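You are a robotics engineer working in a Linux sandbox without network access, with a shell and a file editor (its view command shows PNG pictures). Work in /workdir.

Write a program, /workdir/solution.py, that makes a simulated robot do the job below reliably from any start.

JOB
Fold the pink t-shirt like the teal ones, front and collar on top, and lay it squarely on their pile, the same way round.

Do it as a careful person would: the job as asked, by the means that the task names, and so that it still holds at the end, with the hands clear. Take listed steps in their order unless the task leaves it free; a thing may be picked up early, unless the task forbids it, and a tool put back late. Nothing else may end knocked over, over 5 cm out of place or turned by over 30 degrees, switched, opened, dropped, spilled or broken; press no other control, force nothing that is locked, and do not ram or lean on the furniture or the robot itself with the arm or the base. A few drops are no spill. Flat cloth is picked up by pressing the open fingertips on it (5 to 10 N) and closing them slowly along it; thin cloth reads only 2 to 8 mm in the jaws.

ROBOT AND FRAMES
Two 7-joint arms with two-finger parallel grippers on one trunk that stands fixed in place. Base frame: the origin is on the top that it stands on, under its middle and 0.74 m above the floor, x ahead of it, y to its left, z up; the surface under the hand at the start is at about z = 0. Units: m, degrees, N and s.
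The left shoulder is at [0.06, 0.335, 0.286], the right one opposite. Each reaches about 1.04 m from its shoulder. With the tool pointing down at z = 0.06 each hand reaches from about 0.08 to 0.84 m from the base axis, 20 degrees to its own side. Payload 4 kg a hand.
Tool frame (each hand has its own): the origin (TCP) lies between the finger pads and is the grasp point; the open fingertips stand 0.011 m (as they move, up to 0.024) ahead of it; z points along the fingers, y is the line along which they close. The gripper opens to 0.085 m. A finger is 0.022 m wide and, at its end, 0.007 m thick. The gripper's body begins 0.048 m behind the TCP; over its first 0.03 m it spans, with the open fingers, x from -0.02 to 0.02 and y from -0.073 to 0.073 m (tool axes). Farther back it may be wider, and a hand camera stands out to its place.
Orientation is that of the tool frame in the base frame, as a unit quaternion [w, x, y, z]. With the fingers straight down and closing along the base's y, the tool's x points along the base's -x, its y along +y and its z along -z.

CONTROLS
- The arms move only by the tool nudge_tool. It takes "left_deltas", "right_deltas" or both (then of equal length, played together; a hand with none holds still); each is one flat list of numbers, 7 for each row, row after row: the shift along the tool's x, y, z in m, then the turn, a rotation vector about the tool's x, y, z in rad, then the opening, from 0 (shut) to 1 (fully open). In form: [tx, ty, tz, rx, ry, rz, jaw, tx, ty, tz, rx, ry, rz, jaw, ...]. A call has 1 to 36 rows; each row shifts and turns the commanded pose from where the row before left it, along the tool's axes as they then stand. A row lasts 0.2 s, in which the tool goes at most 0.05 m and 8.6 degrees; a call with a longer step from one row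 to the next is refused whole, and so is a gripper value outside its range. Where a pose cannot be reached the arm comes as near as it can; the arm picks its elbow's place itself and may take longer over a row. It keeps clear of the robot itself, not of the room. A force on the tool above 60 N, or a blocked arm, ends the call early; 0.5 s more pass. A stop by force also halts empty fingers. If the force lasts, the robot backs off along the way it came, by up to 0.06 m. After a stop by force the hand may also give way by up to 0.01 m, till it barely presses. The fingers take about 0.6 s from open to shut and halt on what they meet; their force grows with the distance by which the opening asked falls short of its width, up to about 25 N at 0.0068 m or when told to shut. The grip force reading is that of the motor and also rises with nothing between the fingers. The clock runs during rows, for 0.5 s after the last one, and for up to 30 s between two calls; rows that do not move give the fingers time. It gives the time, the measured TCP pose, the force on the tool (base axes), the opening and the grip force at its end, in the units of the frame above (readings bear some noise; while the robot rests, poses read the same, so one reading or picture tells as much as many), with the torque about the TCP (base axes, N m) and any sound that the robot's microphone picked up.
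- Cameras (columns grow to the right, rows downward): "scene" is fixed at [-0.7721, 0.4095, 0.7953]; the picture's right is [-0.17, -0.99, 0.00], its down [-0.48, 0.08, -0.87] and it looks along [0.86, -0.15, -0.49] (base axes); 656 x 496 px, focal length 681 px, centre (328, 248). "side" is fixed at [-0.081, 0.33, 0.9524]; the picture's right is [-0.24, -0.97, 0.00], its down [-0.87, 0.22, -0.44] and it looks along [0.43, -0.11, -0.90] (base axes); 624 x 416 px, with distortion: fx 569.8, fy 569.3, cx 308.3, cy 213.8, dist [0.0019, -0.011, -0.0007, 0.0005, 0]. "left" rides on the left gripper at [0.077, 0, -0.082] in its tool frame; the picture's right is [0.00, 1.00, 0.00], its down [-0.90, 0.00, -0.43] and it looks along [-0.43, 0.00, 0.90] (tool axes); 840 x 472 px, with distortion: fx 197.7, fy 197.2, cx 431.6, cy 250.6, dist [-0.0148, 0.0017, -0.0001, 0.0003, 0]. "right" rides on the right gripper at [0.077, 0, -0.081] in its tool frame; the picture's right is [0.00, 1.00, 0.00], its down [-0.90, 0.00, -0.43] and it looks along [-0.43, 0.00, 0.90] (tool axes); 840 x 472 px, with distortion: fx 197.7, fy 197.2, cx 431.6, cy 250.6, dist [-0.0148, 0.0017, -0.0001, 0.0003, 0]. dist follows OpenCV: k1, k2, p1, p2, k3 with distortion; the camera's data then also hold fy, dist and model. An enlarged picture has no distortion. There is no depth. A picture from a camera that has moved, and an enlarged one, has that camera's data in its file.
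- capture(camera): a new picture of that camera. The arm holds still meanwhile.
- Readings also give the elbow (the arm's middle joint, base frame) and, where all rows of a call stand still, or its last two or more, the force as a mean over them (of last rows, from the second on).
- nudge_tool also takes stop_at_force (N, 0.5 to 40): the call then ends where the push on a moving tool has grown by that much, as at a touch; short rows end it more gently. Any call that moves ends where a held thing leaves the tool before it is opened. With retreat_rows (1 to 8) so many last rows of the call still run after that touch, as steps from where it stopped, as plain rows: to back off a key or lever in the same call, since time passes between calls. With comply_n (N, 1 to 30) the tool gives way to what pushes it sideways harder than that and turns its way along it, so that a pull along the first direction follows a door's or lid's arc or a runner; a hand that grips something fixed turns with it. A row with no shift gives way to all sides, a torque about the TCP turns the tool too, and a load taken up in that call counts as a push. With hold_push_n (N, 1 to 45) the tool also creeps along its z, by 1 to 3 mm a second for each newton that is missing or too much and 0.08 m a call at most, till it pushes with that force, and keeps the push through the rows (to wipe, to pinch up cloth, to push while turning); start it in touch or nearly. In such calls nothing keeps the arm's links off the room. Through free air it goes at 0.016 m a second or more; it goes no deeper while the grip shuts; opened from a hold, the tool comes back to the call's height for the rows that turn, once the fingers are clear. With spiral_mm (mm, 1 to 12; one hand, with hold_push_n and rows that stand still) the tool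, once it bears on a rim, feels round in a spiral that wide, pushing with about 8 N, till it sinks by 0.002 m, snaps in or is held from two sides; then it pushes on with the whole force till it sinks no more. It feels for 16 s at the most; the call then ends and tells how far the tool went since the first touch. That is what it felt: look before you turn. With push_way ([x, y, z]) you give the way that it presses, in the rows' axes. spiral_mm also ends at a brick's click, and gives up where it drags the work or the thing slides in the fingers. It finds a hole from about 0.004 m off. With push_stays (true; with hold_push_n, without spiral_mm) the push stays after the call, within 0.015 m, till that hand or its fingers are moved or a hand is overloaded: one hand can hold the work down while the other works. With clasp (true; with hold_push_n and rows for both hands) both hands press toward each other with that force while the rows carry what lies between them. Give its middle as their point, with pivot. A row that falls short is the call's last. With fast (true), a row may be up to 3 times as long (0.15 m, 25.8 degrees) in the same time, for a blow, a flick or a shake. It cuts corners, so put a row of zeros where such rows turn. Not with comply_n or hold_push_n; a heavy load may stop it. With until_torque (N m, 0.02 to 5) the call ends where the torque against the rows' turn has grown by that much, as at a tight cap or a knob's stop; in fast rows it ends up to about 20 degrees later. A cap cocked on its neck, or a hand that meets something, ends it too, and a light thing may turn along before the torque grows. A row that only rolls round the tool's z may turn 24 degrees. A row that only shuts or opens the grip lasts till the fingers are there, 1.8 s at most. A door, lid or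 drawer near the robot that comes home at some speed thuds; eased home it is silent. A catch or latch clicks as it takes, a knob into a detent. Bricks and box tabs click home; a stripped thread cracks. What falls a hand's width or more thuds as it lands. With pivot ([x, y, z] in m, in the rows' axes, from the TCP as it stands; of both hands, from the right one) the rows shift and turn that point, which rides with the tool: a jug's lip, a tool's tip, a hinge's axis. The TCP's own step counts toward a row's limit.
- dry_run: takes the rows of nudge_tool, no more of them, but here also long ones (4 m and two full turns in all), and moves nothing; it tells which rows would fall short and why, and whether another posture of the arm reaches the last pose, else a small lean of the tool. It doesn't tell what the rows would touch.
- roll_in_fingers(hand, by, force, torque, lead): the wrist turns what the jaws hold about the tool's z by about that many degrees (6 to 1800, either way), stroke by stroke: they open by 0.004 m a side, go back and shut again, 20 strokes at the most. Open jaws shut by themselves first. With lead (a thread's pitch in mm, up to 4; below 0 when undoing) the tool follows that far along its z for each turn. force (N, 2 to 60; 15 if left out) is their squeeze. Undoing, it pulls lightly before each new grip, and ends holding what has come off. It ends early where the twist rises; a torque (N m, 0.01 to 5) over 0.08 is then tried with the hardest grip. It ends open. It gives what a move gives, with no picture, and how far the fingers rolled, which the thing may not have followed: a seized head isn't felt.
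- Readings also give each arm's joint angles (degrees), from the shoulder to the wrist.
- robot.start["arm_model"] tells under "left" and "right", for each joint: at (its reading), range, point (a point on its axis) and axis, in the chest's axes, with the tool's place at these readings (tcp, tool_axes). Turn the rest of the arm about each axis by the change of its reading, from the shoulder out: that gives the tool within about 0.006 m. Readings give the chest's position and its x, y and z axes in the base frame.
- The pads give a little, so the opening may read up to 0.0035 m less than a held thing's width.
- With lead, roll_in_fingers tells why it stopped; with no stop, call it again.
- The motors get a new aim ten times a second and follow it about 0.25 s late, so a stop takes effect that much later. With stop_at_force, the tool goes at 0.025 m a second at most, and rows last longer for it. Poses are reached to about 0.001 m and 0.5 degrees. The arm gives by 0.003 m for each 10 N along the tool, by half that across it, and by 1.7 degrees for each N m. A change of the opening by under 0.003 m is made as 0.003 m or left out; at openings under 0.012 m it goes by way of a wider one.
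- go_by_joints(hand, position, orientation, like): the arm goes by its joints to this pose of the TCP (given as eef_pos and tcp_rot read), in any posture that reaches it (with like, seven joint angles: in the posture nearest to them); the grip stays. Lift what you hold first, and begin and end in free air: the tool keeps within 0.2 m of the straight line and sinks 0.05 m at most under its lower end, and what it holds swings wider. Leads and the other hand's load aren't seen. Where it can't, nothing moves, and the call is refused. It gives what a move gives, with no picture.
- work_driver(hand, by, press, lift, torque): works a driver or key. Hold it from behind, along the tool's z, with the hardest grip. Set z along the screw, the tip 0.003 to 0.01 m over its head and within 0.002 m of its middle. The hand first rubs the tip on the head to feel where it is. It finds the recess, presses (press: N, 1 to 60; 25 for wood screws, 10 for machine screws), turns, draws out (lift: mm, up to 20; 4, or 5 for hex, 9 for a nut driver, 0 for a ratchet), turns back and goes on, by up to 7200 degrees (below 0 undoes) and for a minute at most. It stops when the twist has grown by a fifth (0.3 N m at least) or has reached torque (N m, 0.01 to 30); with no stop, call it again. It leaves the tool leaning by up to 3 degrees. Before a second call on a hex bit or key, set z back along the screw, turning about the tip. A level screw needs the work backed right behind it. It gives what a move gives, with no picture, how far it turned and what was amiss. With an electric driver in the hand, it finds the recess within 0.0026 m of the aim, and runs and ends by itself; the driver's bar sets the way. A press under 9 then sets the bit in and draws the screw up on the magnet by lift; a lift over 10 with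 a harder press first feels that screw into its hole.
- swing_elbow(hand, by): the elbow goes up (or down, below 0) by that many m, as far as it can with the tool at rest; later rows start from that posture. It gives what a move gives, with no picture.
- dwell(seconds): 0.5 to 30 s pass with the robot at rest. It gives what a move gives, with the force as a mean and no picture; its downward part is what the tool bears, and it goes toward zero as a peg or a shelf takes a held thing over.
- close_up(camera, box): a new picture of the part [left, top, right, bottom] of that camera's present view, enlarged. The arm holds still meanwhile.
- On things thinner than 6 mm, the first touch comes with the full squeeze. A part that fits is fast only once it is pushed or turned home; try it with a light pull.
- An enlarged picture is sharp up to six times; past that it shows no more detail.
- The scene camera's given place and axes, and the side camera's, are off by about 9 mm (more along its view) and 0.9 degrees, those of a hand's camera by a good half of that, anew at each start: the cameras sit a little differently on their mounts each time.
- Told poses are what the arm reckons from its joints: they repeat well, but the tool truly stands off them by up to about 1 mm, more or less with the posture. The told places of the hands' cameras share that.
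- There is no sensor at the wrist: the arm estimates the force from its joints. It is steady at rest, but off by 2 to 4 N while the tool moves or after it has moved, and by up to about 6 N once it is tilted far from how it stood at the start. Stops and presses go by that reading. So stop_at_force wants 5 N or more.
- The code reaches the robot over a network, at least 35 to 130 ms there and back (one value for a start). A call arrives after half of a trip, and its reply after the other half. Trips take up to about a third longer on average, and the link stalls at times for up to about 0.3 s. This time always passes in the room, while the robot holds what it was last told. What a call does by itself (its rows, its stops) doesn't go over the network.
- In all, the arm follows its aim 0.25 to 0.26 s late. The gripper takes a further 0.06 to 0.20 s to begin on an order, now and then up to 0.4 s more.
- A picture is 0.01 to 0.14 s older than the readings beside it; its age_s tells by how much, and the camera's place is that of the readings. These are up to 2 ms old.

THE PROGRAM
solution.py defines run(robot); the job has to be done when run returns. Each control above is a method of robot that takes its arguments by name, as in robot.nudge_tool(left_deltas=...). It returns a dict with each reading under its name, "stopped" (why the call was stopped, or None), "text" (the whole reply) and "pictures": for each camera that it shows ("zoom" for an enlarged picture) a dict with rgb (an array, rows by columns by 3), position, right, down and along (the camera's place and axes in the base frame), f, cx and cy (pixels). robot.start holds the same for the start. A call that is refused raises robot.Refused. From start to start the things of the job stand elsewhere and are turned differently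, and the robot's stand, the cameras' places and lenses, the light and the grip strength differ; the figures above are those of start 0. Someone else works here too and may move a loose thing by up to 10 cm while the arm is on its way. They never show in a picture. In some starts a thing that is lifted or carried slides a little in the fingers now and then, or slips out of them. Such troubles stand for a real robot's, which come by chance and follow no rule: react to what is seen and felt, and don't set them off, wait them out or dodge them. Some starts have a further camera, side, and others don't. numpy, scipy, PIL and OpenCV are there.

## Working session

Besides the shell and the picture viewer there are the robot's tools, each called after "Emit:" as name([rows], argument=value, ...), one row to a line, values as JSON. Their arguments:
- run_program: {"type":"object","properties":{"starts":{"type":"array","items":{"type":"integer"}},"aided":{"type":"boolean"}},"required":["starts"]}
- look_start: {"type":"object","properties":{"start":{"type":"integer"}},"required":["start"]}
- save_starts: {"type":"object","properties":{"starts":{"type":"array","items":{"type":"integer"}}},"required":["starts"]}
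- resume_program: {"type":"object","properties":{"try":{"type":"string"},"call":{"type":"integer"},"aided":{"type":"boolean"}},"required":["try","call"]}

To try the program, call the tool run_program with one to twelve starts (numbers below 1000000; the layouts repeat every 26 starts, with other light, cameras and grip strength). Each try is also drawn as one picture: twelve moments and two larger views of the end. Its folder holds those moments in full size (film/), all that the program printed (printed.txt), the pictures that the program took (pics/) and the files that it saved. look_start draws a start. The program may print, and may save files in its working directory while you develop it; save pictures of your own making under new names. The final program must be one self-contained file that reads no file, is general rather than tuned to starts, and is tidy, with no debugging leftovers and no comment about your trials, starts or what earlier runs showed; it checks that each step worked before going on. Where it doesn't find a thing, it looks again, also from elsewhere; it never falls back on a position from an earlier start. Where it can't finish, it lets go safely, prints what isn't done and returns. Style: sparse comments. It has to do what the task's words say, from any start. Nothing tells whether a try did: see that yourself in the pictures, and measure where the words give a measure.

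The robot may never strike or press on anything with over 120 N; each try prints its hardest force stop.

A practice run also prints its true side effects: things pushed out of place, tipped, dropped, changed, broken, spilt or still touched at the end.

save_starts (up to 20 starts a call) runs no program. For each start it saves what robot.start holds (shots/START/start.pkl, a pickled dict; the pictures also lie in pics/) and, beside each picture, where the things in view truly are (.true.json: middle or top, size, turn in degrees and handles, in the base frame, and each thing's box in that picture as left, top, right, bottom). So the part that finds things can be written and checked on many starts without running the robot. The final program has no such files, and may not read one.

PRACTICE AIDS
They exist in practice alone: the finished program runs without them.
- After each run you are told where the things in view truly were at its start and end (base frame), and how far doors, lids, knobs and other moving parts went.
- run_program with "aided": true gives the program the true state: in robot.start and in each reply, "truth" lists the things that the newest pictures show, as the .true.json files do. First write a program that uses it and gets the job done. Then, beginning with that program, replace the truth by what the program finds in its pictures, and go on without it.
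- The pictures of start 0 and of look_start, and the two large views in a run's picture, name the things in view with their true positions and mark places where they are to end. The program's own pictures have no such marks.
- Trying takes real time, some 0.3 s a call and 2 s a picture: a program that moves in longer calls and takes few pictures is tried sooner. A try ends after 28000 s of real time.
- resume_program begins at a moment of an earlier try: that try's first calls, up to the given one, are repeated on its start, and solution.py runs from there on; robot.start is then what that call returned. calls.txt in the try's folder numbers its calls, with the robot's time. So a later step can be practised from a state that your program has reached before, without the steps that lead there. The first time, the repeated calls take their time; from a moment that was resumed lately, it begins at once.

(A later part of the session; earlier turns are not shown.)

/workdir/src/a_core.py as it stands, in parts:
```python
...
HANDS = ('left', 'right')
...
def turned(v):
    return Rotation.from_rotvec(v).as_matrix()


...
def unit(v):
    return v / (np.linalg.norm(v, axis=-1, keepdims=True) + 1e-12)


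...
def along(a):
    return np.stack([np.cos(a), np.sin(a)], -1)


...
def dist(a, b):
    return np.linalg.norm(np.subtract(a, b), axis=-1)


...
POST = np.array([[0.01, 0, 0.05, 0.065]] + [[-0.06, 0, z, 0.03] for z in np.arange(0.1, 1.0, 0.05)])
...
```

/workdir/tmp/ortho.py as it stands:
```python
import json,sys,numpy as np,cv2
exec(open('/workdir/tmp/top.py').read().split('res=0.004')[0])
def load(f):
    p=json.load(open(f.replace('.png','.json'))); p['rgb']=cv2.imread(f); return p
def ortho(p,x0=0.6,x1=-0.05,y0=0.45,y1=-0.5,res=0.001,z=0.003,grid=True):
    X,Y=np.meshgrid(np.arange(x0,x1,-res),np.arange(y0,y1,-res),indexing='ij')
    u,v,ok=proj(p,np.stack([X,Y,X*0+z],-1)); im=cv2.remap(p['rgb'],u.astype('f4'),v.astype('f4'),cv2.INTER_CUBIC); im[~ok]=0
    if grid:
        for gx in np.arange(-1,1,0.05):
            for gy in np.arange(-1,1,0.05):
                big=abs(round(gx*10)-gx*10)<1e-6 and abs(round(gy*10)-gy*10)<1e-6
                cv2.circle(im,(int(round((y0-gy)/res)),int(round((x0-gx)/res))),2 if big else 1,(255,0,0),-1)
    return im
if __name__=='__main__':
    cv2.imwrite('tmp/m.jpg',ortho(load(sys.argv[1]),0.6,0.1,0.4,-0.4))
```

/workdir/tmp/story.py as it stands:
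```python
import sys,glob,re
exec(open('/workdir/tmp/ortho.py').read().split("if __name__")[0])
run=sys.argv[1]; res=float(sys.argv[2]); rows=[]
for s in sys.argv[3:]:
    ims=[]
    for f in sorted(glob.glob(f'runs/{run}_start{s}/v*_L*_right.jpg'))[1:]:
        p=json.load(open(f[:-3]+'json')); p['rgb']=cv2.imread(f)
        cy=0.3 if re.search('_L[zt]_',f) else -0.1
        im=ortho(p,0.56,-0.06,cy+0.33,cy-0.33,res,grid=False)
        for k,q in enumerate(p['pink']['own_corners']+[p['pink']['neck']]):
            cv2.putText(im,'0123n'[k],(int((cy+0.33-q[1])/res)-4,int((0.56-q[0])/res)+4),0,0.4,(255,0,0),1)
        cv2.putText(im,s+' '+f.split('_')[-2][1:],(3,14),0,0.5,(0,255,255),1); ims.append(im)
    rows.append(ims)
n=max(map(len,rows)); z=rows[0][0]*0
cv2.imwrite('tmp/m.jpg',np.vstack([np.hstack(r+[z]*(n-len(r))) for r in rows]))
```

View /workdir/tmp/m.jpg

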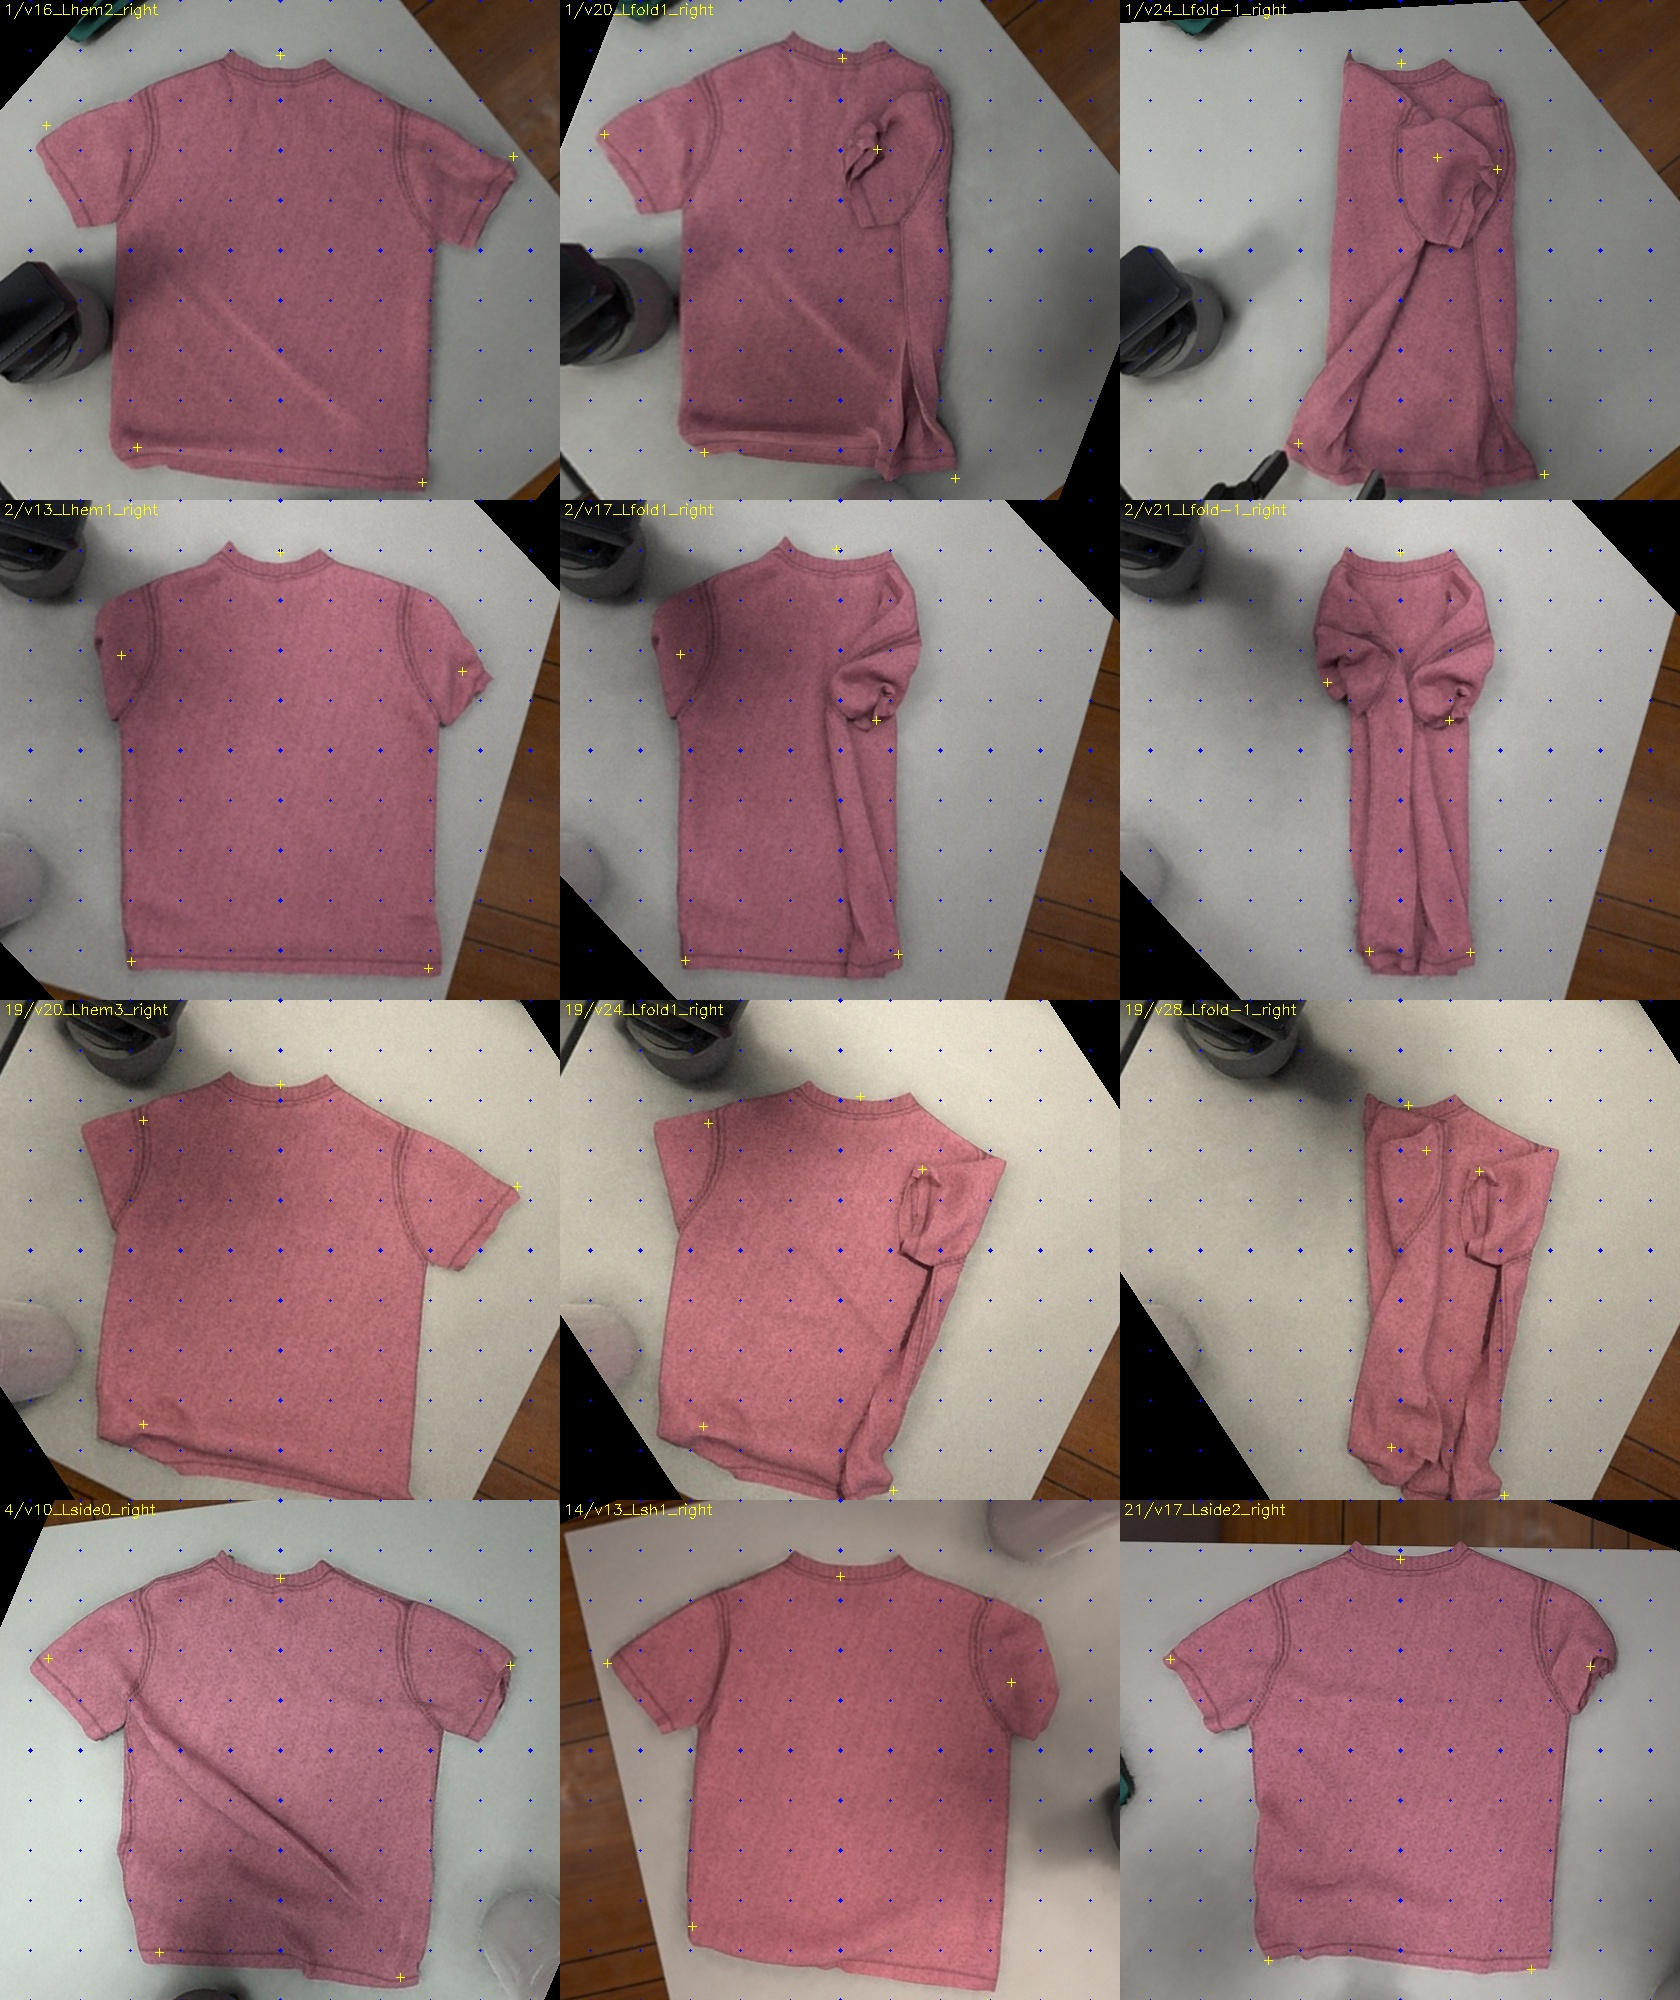

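View /workdir/tmp/g.jpg

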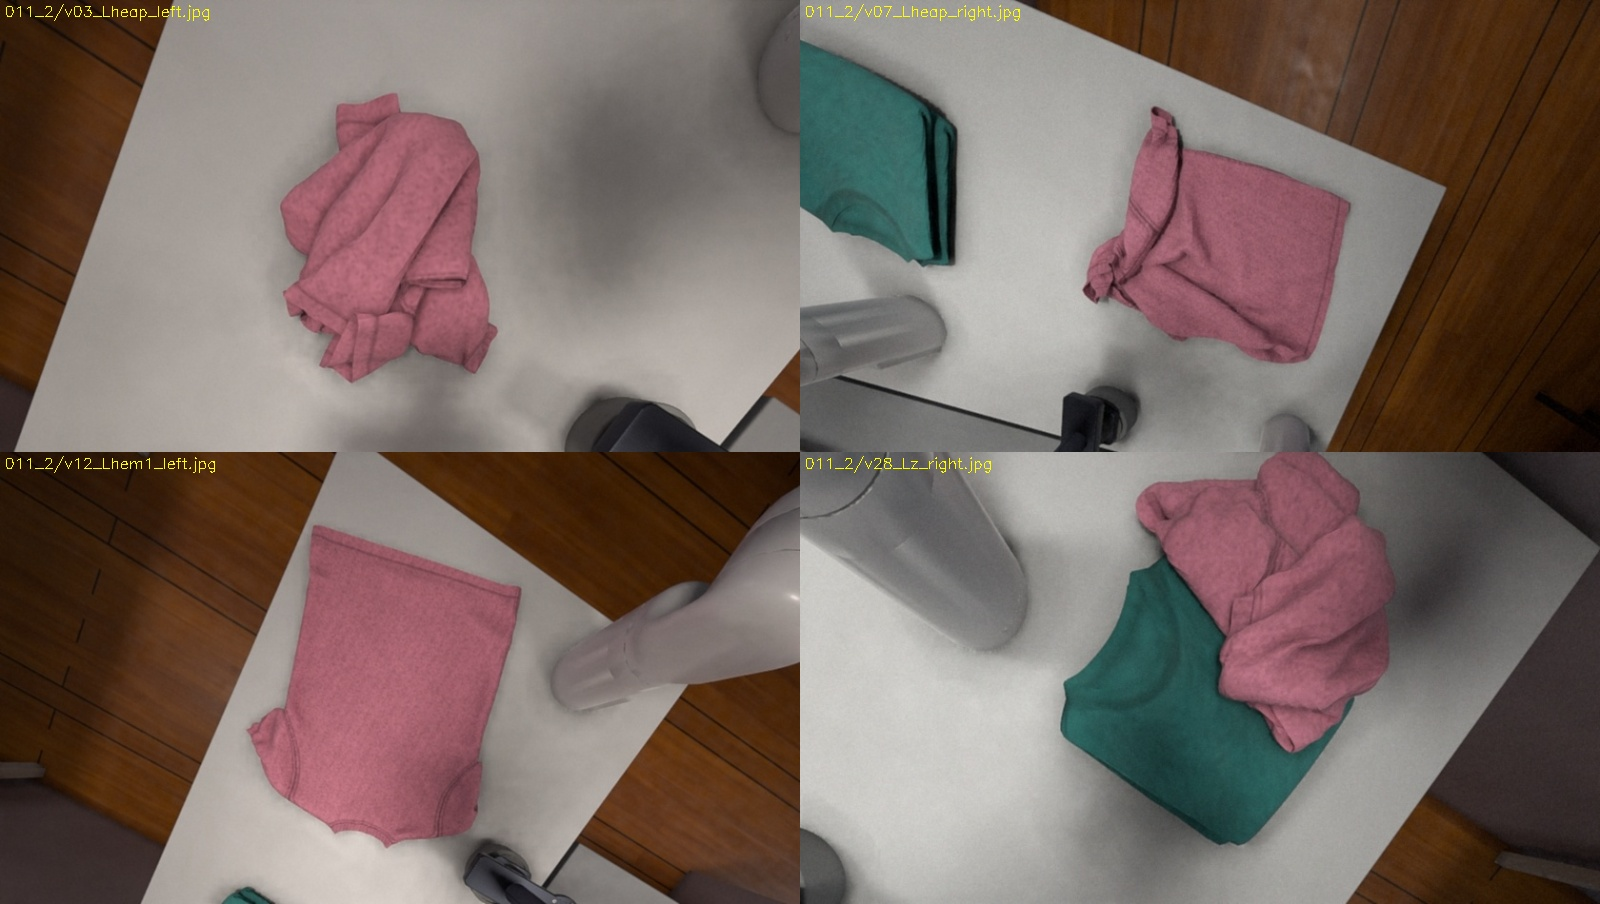

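```bash
cd /workdir; cat runs/011_start2/v13_Lhem1_right.json | head -c 900; echo; python3 - <<'E'
import glob,json,cv2,numpy as np
for s in (1,2,4,5,7,13,14,17,19,21,23,24):
    print(s,[f.split('_')[-2][1:] for f in sorted(glob.glob(f'runs/011_start{s}/v*_L*_right.jpg'))], cv2.imread(sorted(glob.glob(f'runs/011_start{s}/v*_L*_right.jpg'))[1]).shape, round(json.load(open(sorted(glob.glob(f'runs/011_start{s}/v*_L*_right.json'))[1]))['f']))
E
cat runs/011_start2/log.txt | cut -c1-260 | head -30; cat tmp/cal.py
```

```text
{"position": [0.26, -0.221, 0.5746], "right": [0.8676, -0.4972, -0.0024], "down": [-0.4821, -0.8423, 0.2412], "along": [-0.122, -0.2082, -0.9704], "f": 358.4, "cx": 436.3, "cy": 416.9, "age_s": 0.053, "pink": {"name": "pink t-shirt", "centre": [0.294, -0.129, 0.005], "corners": [[0.511, -0.299, 0.004], [0.407, 0.057, 0.006], [0.083, -0.038, 0.009], [0.21, -0.379, 0.002]], "top_z": 0.031, "own_corners": [[0.5, -0.302, 0.002], [0.214, -0.379, 0.011], [0.117, -0.089, 0.001], [0.448, -0.007, 0.001]], "lies_open": 0.9, "neck": [0.239, 0.055, 0.002]}, "pile": [0.284, 0.344, 3.036872898470133]}
1 ['heap', 'heap', 'side0', 'cuffs1', 'hem2', 'fold1', 'fold-1', 'z'] (475, 840, 3) 350
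2 ['heap', 'heap', 'side0', 'hem1', 'fold1', 'fold-1', 'z'] (475, 840, 3) 350
4 ['heap', 'heap', 'side0', 'cuffs1'] (475, 840, 3) 356
5 ['heap', 'heap', 'side0', 'side1', 'cuffs2'] (475, 840, 3) 351
7 ['heap', 'heap', 'cuffs0'] (475, 840, 3) 348
13 ['heap', 'heap'] (475, 840, 3) 360
14 ['heap', 'heap', 'hem0', 'sh1', 'fold1', 'fold-1', 'z'] (475, 840, 3) 333
17 ['heap', 'heap', 'side0', 'cuffs1'] (475, 840, 3) 353
19 ['heap', 'heap', 'side0', 'cuffs1', 'cuffs2', 'hem3', 'fold1', 'fold-1', 'z'] (475, 840, 3) 360
21 ['heap', 'heap', 'cuffs0', 'hem1', 'side2'] (475, 840, 3) 350
23 ['heap', 'heap', 'hem0', 'fold1', 'fold-1', 'z'] (475, 840, 3) 341
24 ['heap', 'heap', 'side0', 'cuffs1'] (475, 840, 3) 348
[16.2|28] placements [(np.float64(0.9), [0.27, -0.14, 5.76]), (np.float64(1.5), [0.29, -0.14, 1.83]), (np.float64(1.5), [0.28, -0.12, 6.02]), (np.float64(1.7), [0.28, -0.12, 4.45]), (np.float64(1.9), [0.26, -0.15, 5.5]), (np.float64(2.0), [0.3, -0.06, 0.0]), (
[22.4|41] look heap True {'own_corners': [[0.346, -0.049, 0.002], [0.314, 0.038, 0.002], [0.283, 0.064, 0.001], [0.329, -0.114, 0.001]], 'neck': [0.181, -0.015, 0.002], 'lies_open': 0.2, 'top_z': 0.073} | o [85.3, 85.3] tip [[0.224, 0.094, 0.238], [0.225, -0.0
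[22.4|43] heap plan 15.63 1.983 angle 166.783 drag 0.03 hang 0.416 span 0.233 [0.29, -0.14, 1.833] 1 | o [85.3, 85.3] tip [[0.224, 0.094, 0.238], [0.225, -0.07, 0.319]] F [[-1, 1, 0], [2, 1, 0]] q3 [-3.7, -1.3] None
[35.3|188] heap pinched True | o [4.8, 3.2] tip [[0.185, -0.011, 0.007], [0.347, -0.113, 0.006]] F [[1, 1, 7], [1, 1, 8]] q3 [-5.5, -0.7] None
[39.4|304] heap up True | o [4.4, 3.2] tip [[0.15, -0.408, 0.433], [0.34, -0.455, 0.434]] F [[-1, 2, -2], [0, -1, 0]] q3 [-4.9, 29.4] None
[41.6|347] taut | o [4.4, 3.2] tip [[0.125, -0.402, 0.434], [0.366, -0.46, 0.434]] F [[0, 0, -2], [-1, 0, 1]] q3 [-4.7, 31.4] stopped in row 9 (left hand): the arm was blocked (arm near the other arm); the commanded pose is now the measured one
[42.4|361] heap stretched 0.236 | o [4.4, 3.2] tip [[0.131, -0.403, 0.434], [0.361, -0.459, 0.434]] F [[-1, 1, -1], [0, -1, 0]] q3 [-4.8, 30.8] None
[42.4|363] hang {'own_corners': [[0.402, -0.479, 0.15], [0.188, -0.366, 0.073], [0.112, -0.393, 0.256], [0.348, -0.459, 0.419]], 'neck': [0.133, -0.403, 0.434]} | o [4.4, 3.2] tip [[0.131, -0.403, 0.434], [0.361, -0.459, 0.434]] F [[-1, 1, -1], [0, -1, 0]] q3 
[47.6|463] heap laid True | o [4.4, 3.2] tip [[0.233, 0.028, 0.013], [0.462, -0.023, 0.013]] F [[-1, -2, 3], [1, 0, 0]] q3 [-9.9, 7.9] None
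[55.5|498] look heap True {'own_corners': [[0.45, -0.291, 0.004], [0.215, -0.272, 0.002], [0.188, -0.093, 0.001], [0.442, -0.037, 0.013]], 'neck': [0.235, 0.031, 0.017], 'lies_open': 0.58, 'top_z': 0.052} | o [85.3, 84.8] tip [[0.233, -0.015, 0.458], [0.309, -
[55.5|498] state False True [[0.116, -0.237], [-0.116, -0.193], [-0.123, -0.012], [0.136, 0.016]] | o [85.3, 84.8] tip [[0.233, -0.015, 0.458], [0.309, -0.268, 0.458]] F [[0, 1, 0], [1, 0, 0]] q3 [-8.2, 9.0] None
[55.5|500] side0 plan 12.233 0.166 angle 17.231 drag 0.12 hang 0.425 span 0.285 [0.27, -0.14, 0.524] -1 | o [85.3, 84.8] tip [[0.233, -0.015, 0.458], [0.309, -0.268, 0.458]] F [[0, 1, 0], [1, 0, 0]] q3 [-8.2, 9.0] None
[69.8|611] side0 pinched True | o [6.1, 3.2] tip [[0.432, -0.055, 0.006], [0.436, -0.268, 0.006]] F [[0, 1, 7], [-1, 1, 6]] q3 [1.3, 3.5] None
[74.9|715] side0 up True | o [5.7, 3.2] tip [[0.251, 0.252, 0.443], [0.034, 0.188, 0.441]] F [[1, 0, 0], [0, 0, -1]] q3 [3.5, -22.4] None
[77.0|753] side0 stretched 0.285 | o [5.7, 3.2] tip [[0.28, 0.259, 0.443], [0.007, 0.179, 0.44]] F [[-3, 0, -1], [2, 0, -1]] q3 [6.5, -22.8] None
[77.0|755] hang {'own_corners': [[-0.017, 0.173, 0.438], [-0.029, 0.157, 0.174], [0.204, 0.247, 0.028], [0.294, 0.262, 0.446]], 'neck': [0.278, 0.31, 0.232]} | o [5.7, 3.2] tip [[0.28, 0.259, 0.443], [0.007, 0.179, 0.44]] F [[-3, 0, -1], [2, 0, -1]] q3 [6.5, -
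[82.6|858] side0 laid True | o [5.7, 3.2] tip [[0.441, -0.258, 0.014], [0.168, -0.342, 0.013]] F [[-2, 0, 1], [1, 4, 2]] q3 [-10.2, 3.7] None
[94.0|920] look side0 True {'own_corners': [[0.169, -0.371, 0.002], [0.047, -0.11, 0.013], [0.268, 0.109, 0.009], [0.447, -0.265, 0.016]], 'neck': [0.416, -0.052, 0.014], 'lies_open': 0.86, 'top_z': 0.029} | o [85.3, 85.3] tip [[0.212, -0.015, 0.459], [0.215, 
[94.0|920] state False True [[0.144, -0.223], [-0.144, -0.207], [-0.232, 0.091], [0.182, 0.072]] | o [85.3, 85.3] tip [[0.212, -0.015, 0.459], [0.215, -0.265, 0.458]] F [[1, -1, 0], [1, 0, 0]] q3 [-22.8, 0.7] None
[94.0|922] hem1 plan 9.898 0.086 angle 195.0 drag 0.12 hang 0.39 span 0.284 [0.29, -0.14, 1.833] -1 | o [85.3, 85.3] tip [[0.212, -0.015, 0.459], [0.215, -0.265, 0.458]] F [[1, -1, 0], [1, 0, 0]] q3 [-22.8, 0.7] None
[108.7|971] hem1 pinched True | o [3.2, 3.2] tip [[0.073, -0.116, 0.006], [0.179, -0.341, 0.011]] F [[0, 1, 8], [-2, 0, 10]] q3 [-1.7, -2.2] None
[113.8|1013] hem1 up True | o [2.7, 2.7] tip [[0.079, 0.151, 0.407], [0.33, 0.218, 0.403]] F [[0, 1, 0], [0, 0, 0]] q3 [7.9, -27.4] None
[115.4|1023] hem1 stretched 0.292 | o [2.7, 2.7] tip [[0.063, 0.146, 0.407], [0.344, 0.222, 0.404]] F [[4, 2, -1], [-3, -1, -2]] q3 [4.6, -27.0] None
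[115.4|1025] hang {'own_corners': [[0.368, 0.219, 0.404], [0.072, 0.123, 0.406], [0.039, 0.137, 0.083], [0.403, 0.223, 0.104]], 'neck': [0.204, 0.19, 0.03]} | o [2.7, 2.7] tip [[0.063, 0.146, 0.407], [0.344, 0.222, 0.404]] F [[4, 2, -1], [-3, -1, -2]] q3 [4.6,
[120.6|1104] hem1 laid True | o [2.7, 2.7] tip [[0.193, -0.347, 0.011], [0.48, -0.27, 0.011]] F [[3, 3, 0], [-4, 0, 1]] q3 [-0.4, -20.1] None
[129.5|1161] look hem1 True {'own_corners': [[0.5, -0.302, 0.002], [0.214, -0.379, 0.011], [0.117, -0.089, 0.001], [0.448, -0.007, 0.001]], 'neck': [0.239, 0.055, 0.002], 'lies_open': 0.9, 'top_z': 0.031} | o [85.3, 85.3] tip [[0.233, -0.014, 0.457], [0.232, -
[129.5|1161] state True True [[0.148, -0.217], [-0.148, -0.213], [-0.162, 0.092], [0.179, 0.081]] | o [85.3, 85.3] tip [[0.233, -0.014, 0.457], [0.232, -0.269, 0.458]] F [[0, 0, 0], [-1, -1, 0]] q3 [-6.3, -0.4] None
[129.5|1161] flat [0.298, -0.134, 1.847] [[0.148, -0.217], [-0.148, -0.213], [-0.162, 0.092], [0.179, 0.081]] | o [85.3, 85.3] tip [[0.233, -0.014, 0.457], [0.232, -0.269, 0.458]] F [[0, 0, 0], [-1, -1, 0]] q3 [-6.3, -0.4] None
[129.5|1161] fold 1 0.114 0.0 [0.136, -0.194] [0.167, 0.053] | o [85.3, 85.3] tip [[0.233, -0.014, 0.457], [0.232, -0.269, 0.458]] F [[0, 0, 0], [-1, -1, 0]] q3 [-6.3, -0.4] None
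[142.0|1296] fold pinched True | o [7.1, 8.0] tip [[0.444, -0.038, 0.006], [0.483, -0.283, 0.004]] F [[-1, 1, 7], [1, 0, 7]] q3 [9.8, -0.4] None
import pickle,time
exec(open('src/a_core.py').read()+open('src/c_sight.py').read())
for s in (0,1,3,6,8,11,12,16,18,20,22,24):
    out,st=pickle.load(open(f'runs/006_start{s}/looks.pkl','rb'))
    V=[View(p,h.strip('z')) for h,p,_ in out]
    for v,(h,_,_) in zip(V,out):
        if h[-1]!='z': v.clear[283:]=0
    t=time.time(); e,n=mount_errors(V); t=time.time()-t
    e2,n2=mount_errors([V[i] for i in (0,1,4,5,6,7)])
    e3,n3=mount_errors([V[i] for i in (2,3,4,5,6,7)])
    f=lambda e:(np.r_[e['left'],e['right']]*1000).round().astype(int).tolist()
    print(s,n,round(t,1),f(e),n2,np.abs(np.subtract(f(e),f(e2))).max(),n3,np.abs(np.subtract(f(e2),f(e3))).tolist())
```

```bash
cd /workdir; python3 tmp/story.py 011 0.0026 1 4 5 7 13 14 17 19 21 23 24
```

```text
(no output)
```

View /workdir/tmp/m.jpg

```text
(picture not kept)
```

```bash
cd /workdir; cat > tmp/col.py <<'E'
import glob,json,cv2,numpy as np
rows=[]
fs=[sorted(glob.glob(f'runs/011_start{s}/v*_{t}.jpg'))[-1] for s,t in ((21,'Lcuffs0_right'),(21,'Lheap_left'),(5,'first_left'),(4,'first_right'),(14,'Lz_left'),(17,'Lcuffs1_left'))]
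for f in fs:
    im=cv2.imread(f); x=np.log(cv2.GaussianBlur(im.astype('f4'),(0,0),1)+4); a=x[...,2]-x[...,1]; b=x[...,0]-x[...,1]; g=x[...,1]
    m=(abs(a)<.25)&(abs(b)<.3); m&=g>np.percentile(g[m],50); a0,b0,g0=np.median(a[m]),np.median(b[m]),np.median(g[m]); print(f,a0,b0,np.exp(g0))
    H=np.histogram2d((b-b0).ravel(),(a-a0).ravel(),bins=236,range=[[-1.2,1.2],[-1.2,1.2]])[0]
    H=cv2.cvtColor(np.uint8(np.clip(np.log1p(H)*30,0,255))[::-1].copy(),cv2.COLOR_GRAY2BGR)
    for k in np.arange(-1,1.1,.2):
        for l in np.arange(-1,1.1,.2): H[int(118-l/1.2*118),int(118+k/1.2*118)]=(0,255,255)
    rows.append(np.hstack([cv2.resize(im,(840,472)),cv2.resize(H,(472,472),interpolation=0)]))
cv2.imwrite('tmp/m.jpg',cv2.resize(np.vstack([np.hstack(rows[i:i+2]) for i in (0,2,4)]),None,fx=.75,fy=.75,interpolation=cv2.INTER_AREA))
E
python3 tmp/col.py
```

```text
runs/011_start21/v11_Lcuffs0_right.jpg 0.023634434 -0.018847466 163.54433
runs/011_start21/v07_Lheap_left.jpg 0.0313344 -0.02465105 159.65973
runs/011_start5/v01_first_left.jpg 0.08274841 -0.07587433 183.23361
runs/011_start4/v02_first_right.jpg -0.033968925 -0.03151989 208.85983
runs/011_start14/v27_Lz_left.jpg -0.034195185 -0.0029895306 154.02283
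runs/011_start17/v12_Lcuffs1_left.jpg -0.06841707 0.021584034 180.57945
```

View /workdir/tmp/m.jpg

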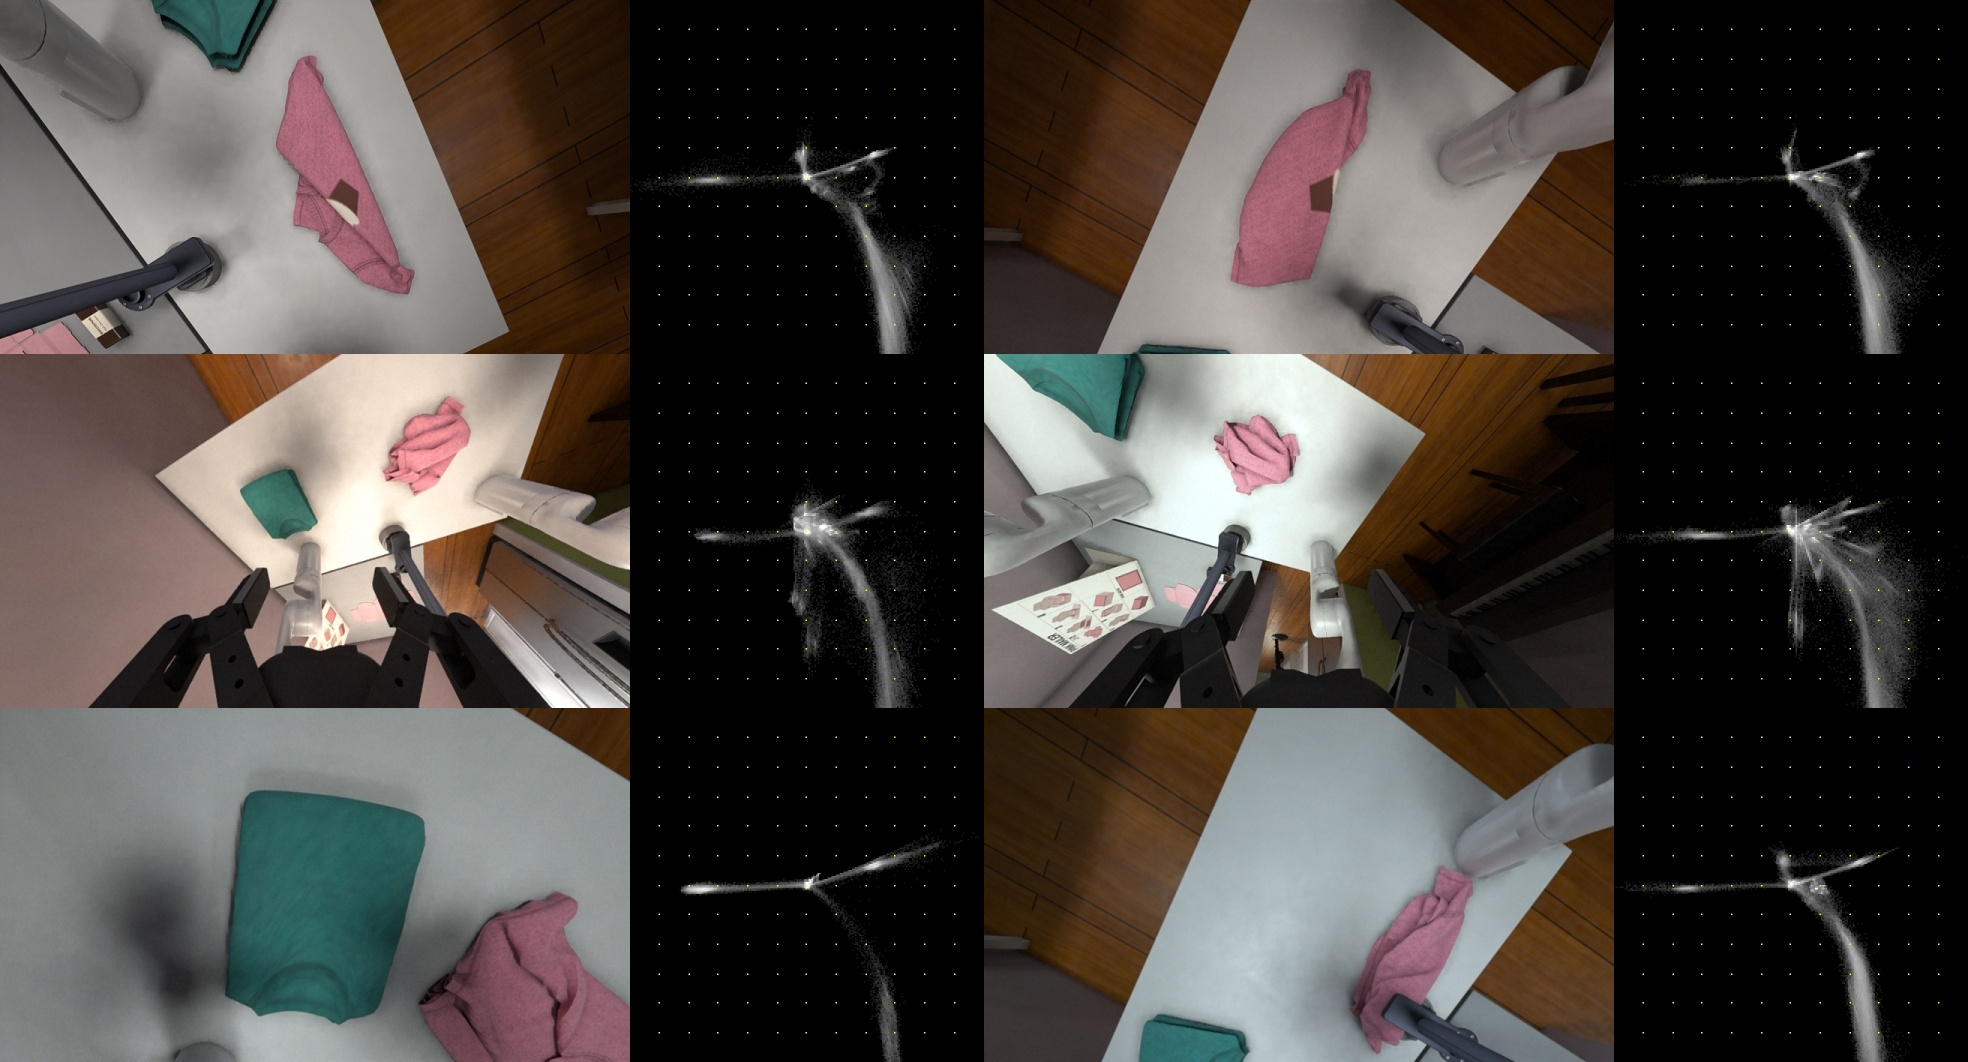

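```bash
cd /workdir; cp src/c_sight.py tmp/c_sight_old.py; cat > src/c_sight.py <<'E'


# ---------------------------------------------------------------- cameras

def disc(radius):
    return cv2.getStructuringElement(cv2.MORPH_ELLIPSE, (2 * radius + 1,) * 2)


def opened(mask, radius):
    return cv2.morphologyEx(np.uint8(mask), cv2.MORPH_OPEN, disc(radius)) > 0


def closed(mask, radius):
    return cv2.morphologyEx(np.uint8(mask), cv2.MORPH_CLOSE, disc(radius)) > 0


def blur(image, sigma):
    return cv2.GaussianBlur(np.float32(image), (0, 0), sigma)


def largest(mask):
    labels, count = ndimage.label(mask)
    return labels == 1 + np.bincount(labels.ravel())[1:].argmax() if count else mask


class View:
    """A hand camera's picture as brightness and two colour ratios, each against the table top's."""

    def __init__(self, picture, hand, balls=()):
        self.hand, self.rgb = hand, np.asarray(picture['rgb'])
        self.told = np.array(picture['position']), np.array([picture[k] for k in ('right', 'down', 'along')]).T
        self.eye, self.axes = self.told
        self.k = np.array([[picture['f'], 0, picture['cx']], [0, picture.get('fy', picture['f']), picture['cy']], [0, 0, 1]])
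        self.lens = np.array(picture.get('dist', np.zeros(5)), float)
        self.clear = np.ones(self.rgb.shape[:2], np.uint8)
        self.clear[max(0, int(self.k[1, 2] + 0.15 * self.k[1, 1])):] = 0
        for *centre, radius in balls:
            sight = np.subtract(centre, self.eye)
            if sight @ self.axes[:, 2] > 0.06:
                rim = along(np.arange(12) * np.pi / 6) @ np.linalg.svd(sight[None])[2][1:] * radius + centre
                cv2.fillConvexPoly(self.clear, np.int32(np.clip(self.pixels(rim), -2000, 3000)).T.copy(), 0)
        r, g, b = np.moveaxis(np.log(blur(self.rgb, 0.6) + 4), -1, 0)
        grey = (np.abs(r - g) < 0.22) & (np.abs(b - g) < 0.28) & (self.clear > 0) & (self.rgb.max(-1) < 250)
        self.tone = np.dstack([(r + g + b) / 3, r - g, b - g])
        if grey.sum() > 500:
            self.tone -= np.median(self.tone[grey & (g >= np.percentile(g[grey], 65))], 0)

    def correct(self, error):
        self.eye, self.axes = self.told[0] + self.told[1] @ error[:3], self.told[1] @ turned(error[3:])

    def rays(self, pixels):
        flat = cv2.undistortPoints(np.asarray(pixels, float).reshape(-1, 1, 2), self.k, self.lens)[:, 0]
        return unit(np.c_[flat, np.ones(len(flat))])

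    def pixels(self, points):
        ray = (points - self.eye) @ self.axes
        x, y = (ray[..., k] / np.maximum(ray[..., 2], 1e-3) for k in (0, 1))
        k1, k2, p1, p2, _ = self.lens
        rr = x * x + y * y
        gain = np.where(rr < 7, 1 + k1 * rr + k2 * rr * rr, 9)
        x, y = x * gain + 2 * p1 * x * y + p2 * (rr + 2 * x * x), y * gain + p1 * (rr + 2 * y * y) + 2 * p2 * x * y
        return np.float32(self.k[0, 0] * x + self.k[0, 2]), np.float32(self.k[1, 1] * y + self.k[1, 2])

    def above(self, xy, z):
        """Brightness, redness and blueness at these places on a level plane, and which of them are in sight."""
        u, v = self.pixels(np.dstack([xy, np.zeros(xy.shape[:2]) + z]))
        tone = cv2.remap(self.tone, u, v, cv2.INTER_LINEAR, borderMode=cv2.BORDER_REPLICATE)
        return (*np.moveaxis(tone, -1, 0), cv2.remap(self.clear, u, v, cv2.INTER_NEAREST) > 0)


class Grid:
    """A square map; columns run along x, rows along y."""

    def __init__(self, centre, reach, step):
        self.step, self.corner = step, np.asarray(centre, float)[:2] - reach
        ticks = np.arange(int(2 * reach / step) + 1) * step
        self.xy = self.corner + np.dstack(np.meshgrid(ticks, ticks))

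    def read(self, image, xy):
        cell = (np.asarray(xy) - self.corner) / self.step
        return ndimage.map_coordinates(np.float32(image), [cell[..., 1].ravel(), cell[..., 0].ravel()], order=1,
                                       mode='nearest').reshape(cell.shape[:-1])

    def depth(self, mask):
        """How far each cell lies inside the mask; below 0 outside."""
        inside, outside = (cv2.distanceTransform(np.uint8(m), cv2.DIST_L2, 5) for m in (mask, ~mask))
        return np.clip(np.where(mask, inside - 0.5, 0.5 - outside) * self.step, -2, 2)

    def draw(self, polygon):
        return cv2.fillPoly(np.zeros(self.xy.shape[:2], np.uint8), [np.int32((polygon - self.corner) / self.step * 16)], 1, shift=4) > 0


def is_pink(light, red, blue):
    return (red > 0.25) & (blue > 0.14 * red) & (blue < 0.6 * red + 0.05) & (light > -2.2)


def is_teal(light, red, blue):
    return (red < -0.3) & (np.abs(blue) < 0.25)


def is_print(light, red, blue):
    return (red > 0.3) & (blue > -0.4 * red) & (blue < 0.05 * red) & (light > -2)


def is_top(light, red, blue):
    return (np.abs(red) < 0.08) & (np.abs(blue) < 0.08) & (light > -1.1)


def shared_features(views):
    """For each two of the views, the rays to the spots that both show."""
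    sift, found, pairs = cv2.SIFT_create(2000, contrastThreshold=0.008), [], []
    for view in views:
        grey = np.uint8(np.sqrt(cv2.cvtColor(view.rgb, cv2.COLOR_RGB2GRAY) / 255) * 255)
        keys, marks = sift.detectAndCompute(grey, view.clear)
        if len(keys) > 10:
            found.append((view, view.rays([k.pt for k in keys]), marks))
    for (a, ra, ma), (b, rb, mb) in itertools.combinations(found, 2):
        if dist(a.told[0], b.told[0]) > 0.05:
            matches = cv2.BFMatcher().knnMatch(ma, mb, k=2)
            i, j = np.array([(m.queryIdx, m.trainIdx) for m, n in matches if m.distance < 0.8 * n.distance], int).reshape(-1, 2).T
            pairs.append((a, b, ra[i], rb[j]))
    return pairs


def mount_errors(pairs):
    """How each camera sits off its told place: rays to one spot have to meet."""
    def misses(x):
        out = []
        for a, b, ra, rb in pairs:
            for view in (a, b):
                view.correct(x.reshape(2, 6)[HANDS.index(view.hand)])
            base, ra, rb = unit(b.eye - a.eye), ra @ a.axes.T, rb @ b.axes.T
            na, nb = np.cross(base, ra), np.cross(base, rb)
            out.append((na * rb).sum(1) / np.sqrt((na * na).sum(1) + (nb * nb).sum(1) + 1e-9))
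        return out

    x, spread = np.zeros(12), np.tile([0.003] * 3 + [0.005] * 3, 2)
    for limit, noise in ((0.035, 0.008), (0.012, 0.004), (0.005, 0.003)):
        pairs = [(a, b, ra[abs(m) < limit], rb[abs(m) < limit]) for (a, b, ra, rb), m in zip(pairs, misses(x))]
        x = optimize.least_squares(lambda x: np.concatenate([np.arcsinh(m / noise) for m in misses(x)] + [x / spread]), x, x_scale=spread).x
    return dict(zip(HANDS, x.reshape(2, 6)))
E
cat > tmp/lib.py <<'E'
import pickle,time,glob,json,sys,os
exec(''.join(open(f).read() for f in sorted(glob.glob('/workdir/src/[a-d]_*.py'))))
def pic(f):
    p=json.load(open(f[:-3]+'json')); p['rgb']=cv2.imread(f)[...,::-1].copy(); return p
FIX=np.vstack([POST]+[[[0.06,y,z,0.052] for z in np.arange(0.03,0.35,0.04)] for y in (0.335,-0.335)])
def looks(run,s):
    out=[]
    for f in sorted(glob.glob(f'/workdir/runs/{run}_start{s}/v*_left.jpg')):
        tag=f.split('_')[-2]
        if tag[0]!='L' and tag!='first': continue
        n=int(os.path.basename(f)[1:3]); g=glob.glob(f'/workdir/runs/{run}_start{s}/v{n+1:02d}_*_right.jpg')[0]
        a,b=pic(f),pic(g); out.append((tag.lstrip('L'),[View(a,'left',FIX),View(b,'right',FIX)],b))
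    return out
def show(im):  # map -> picture with x up, y to the left
    return np.ascontiguousarray(np.swapaxes(im,0,1)[::-1,::-1])
def colour(v,g,z=0.003):
    u,w=v.pixels(np.dstack([g.xy,g.xy[...,0]*0+z])); return cv2.remap(v.rgb[...,::-1],u,w,cv2.INTER_LINEAR)
def sheet(ims,cols,f='/workdir/tmp/m.jpg'):
    ims=list(ims)+[ims[0]*0]*(-len(ims)%cols); cv2.imwrite(f,np.vstack([np.hstack(ims[i:i+cols]) for i in range(0,len(ims),cols)]))
E
cat > tmp/cal2.py <<'E'
exec(open('/workdir/tmp/lib.py').read())
def cen(v,g,z,test):
    *t,ok=v.above(g.xy,z); m=ndimage.binary_fill_holes(largest(test(*t)&ok)); return g.xy[m].mean(0)
for s in (1,2,4,5,14,17,19,21,23,24):
    L=looks('011',s); t=time.time()
    pairs=shared_features(L[0][1]+L[1][1]); e1=mount_errors(pairs); t=time.time()-t
    e2=mount_errors(pairs+sum([shared_features(l[1]) for l in L[2:5]],[]))
    print(s,sum(len(p[2]) for p in pairs),round(t,1),(np.r_[e1['left'],e1['right']]*1000).round().astype(int).tolist(),(np.r_[e2['left'],e2['right']]*1000).round().astype(int).tolist())
    for tag,V,p in L[2:]:
        if p['pink']['lies_open']<0.8: continue
        g=Grid(p['pink']['centre'],0.33,0.002); r=[]
        for e in ({h:np.zeros(6) for h in HANDS},e1,e2):
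            for v in V: v.correct(e[v.hand])
            c=[cen(v,g,0.005,is_pink) for v in V]; r.append([((c[0]-c[1])*1000).round().astype(int).tolist(),((np.mean(c,0)-p['pink']['centre'][:2])*1000).round().astype(int).tolist()])
        print('   ',tag,*r)
E
python3 tmp/cal2.py
```

```text
1 331 0.6 [4, 0, 1, -14, 6, 5, 3, 4, -1, 14, 12, 6] [4, -2, 1, -18, 8, 5, 3, 2, 0, 12, 9, 0]
    side0 [[158, -93], [25, -62]] [[156, -92], [21, -67]] [[155, -94], [21, -68]]
    hem2 [[21, 6], [-3, -8]] [[-2, 2], [-4, -2]] [[0, 2], [-6, -3]]
2 401 0.5 [3, 1, -1, 4, 4, -3, 0, -1, 0, -1, -3, 2] [3, 1, -4, 5, 4, 1, 0, -2, 3, 2, -12, 2]
    side0 [[-1, 12], [-19, -3]] [[-3, 7], [-21, -5]] [[1, 0], [-23, -3]]
    hem1 [[-2, 12], [6, -14]] [[-4, 7], [4, -16]] [[1, 0], [2, -14]]
4 453 0.4 [-3, 2, -4, 0, -1, -10, 1, 2, 5, -4, -1, 9] [-2, 2, -4, -3, -4, -12, 1, 0, 5, -7, -5, 9]
    side0 [[-7, -13], [-7, 1]] [[-1, -3], [-5, 0]] [[1, -2], [-6, 1]]
5 406 0.4 [1, 1, 0, 3, 4, 4, 2, 2, 0, -1, 4, -6] [1, 1, 0, 2, 8, 7, 1, 3, 0, -4, 5, -4]
    side0 [[3, 0], [-7, 4]] [[1, 0], [-9, 0]] [[0, 0], [-12, 0]]
    side1 [[8, 0], [1, 6]] [[3, 0], [0, 2]] [[1, 1], [-2, 1]]
14 397 0.4 [3, -1, 6, 1, -1, 1, 5, -4, -6, 4, 4, -2] [1, -2, 7, 5, -1, 3, 6, -4, -6, 6, 7, 2]
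    hem0 [[14, 5], [0, -9]] [[3, 2], [4, -7]] [[-1, -1], [6, -9]]
    sh1 [[9, 15], [-4, 2]] [[2, 5], [-3, 6]] [[2, -1], [0, 6]]
    fold1 [[15, 5], [3, -9]] [[2, 1], [7, -7]] [[1, -2], [10, -9]]
17 384 0.4 [-1, -2, -1, 1, -4, -5, 2, -2, 1, 1, -1, 6] [-2, -2, -2, 3, -4, -7, 1, -2, 0, 0, 7, 10]
19 302 0.4 [0, -1, 1, -1, 0, 0, 0, -1, -2, 2, -1, 2] [2, -1, -1, -9, -4, -5, -1, 1, -2, 5, 2, 1]
    side0 [[7, 4], [15, -4]] [[5, 0], [15, -2]] [[1, -1], [13, -4]]
    hem3 [[3, -2], [7, -4]] [[1, -5], [7, -2]] [[0, 1], [8, 0]]
21 532 0.4 [2, -1, 2, 3, -1, 3, -3, 2, -4, -4, -1, -7] [2, -1, 3, 8, 1, 7, -3, 4, -2, -3, -3, -4]
    hem1 [[0, -3], [8, -3]] [[4, -1], [5, -7]] [[3, -3], [5, -9]]
    side2 [[-1, 13], [-2, 2]] [[-1, 2], [-3, 4]] [[0, -1], [-3, 3]]
23 416 0.4 [-1, 5, -1, 0, 2, 1, -2, -5, 1, 3, -3, 1] [-3, 5, -2, -2, 6, 2, -2, -3, 3, 5, 4, 3]
    hem0 [[7, 1], [1, -9]] [[8, -2], [-3, -4]] [[2, -1], [-1, -4]]
24 298 0.4 [3, 0, 3, -1, 7, 0, 0, -1, -5, 5, 0, 2] [4, -2, 3, -1, 9, 2, -2, -1, -5, 3, 1, 6]
    side0 [[14, 5], [4, 8]] [[1, 3], [3, 6]] [[0, 1], [2, 5]]
```

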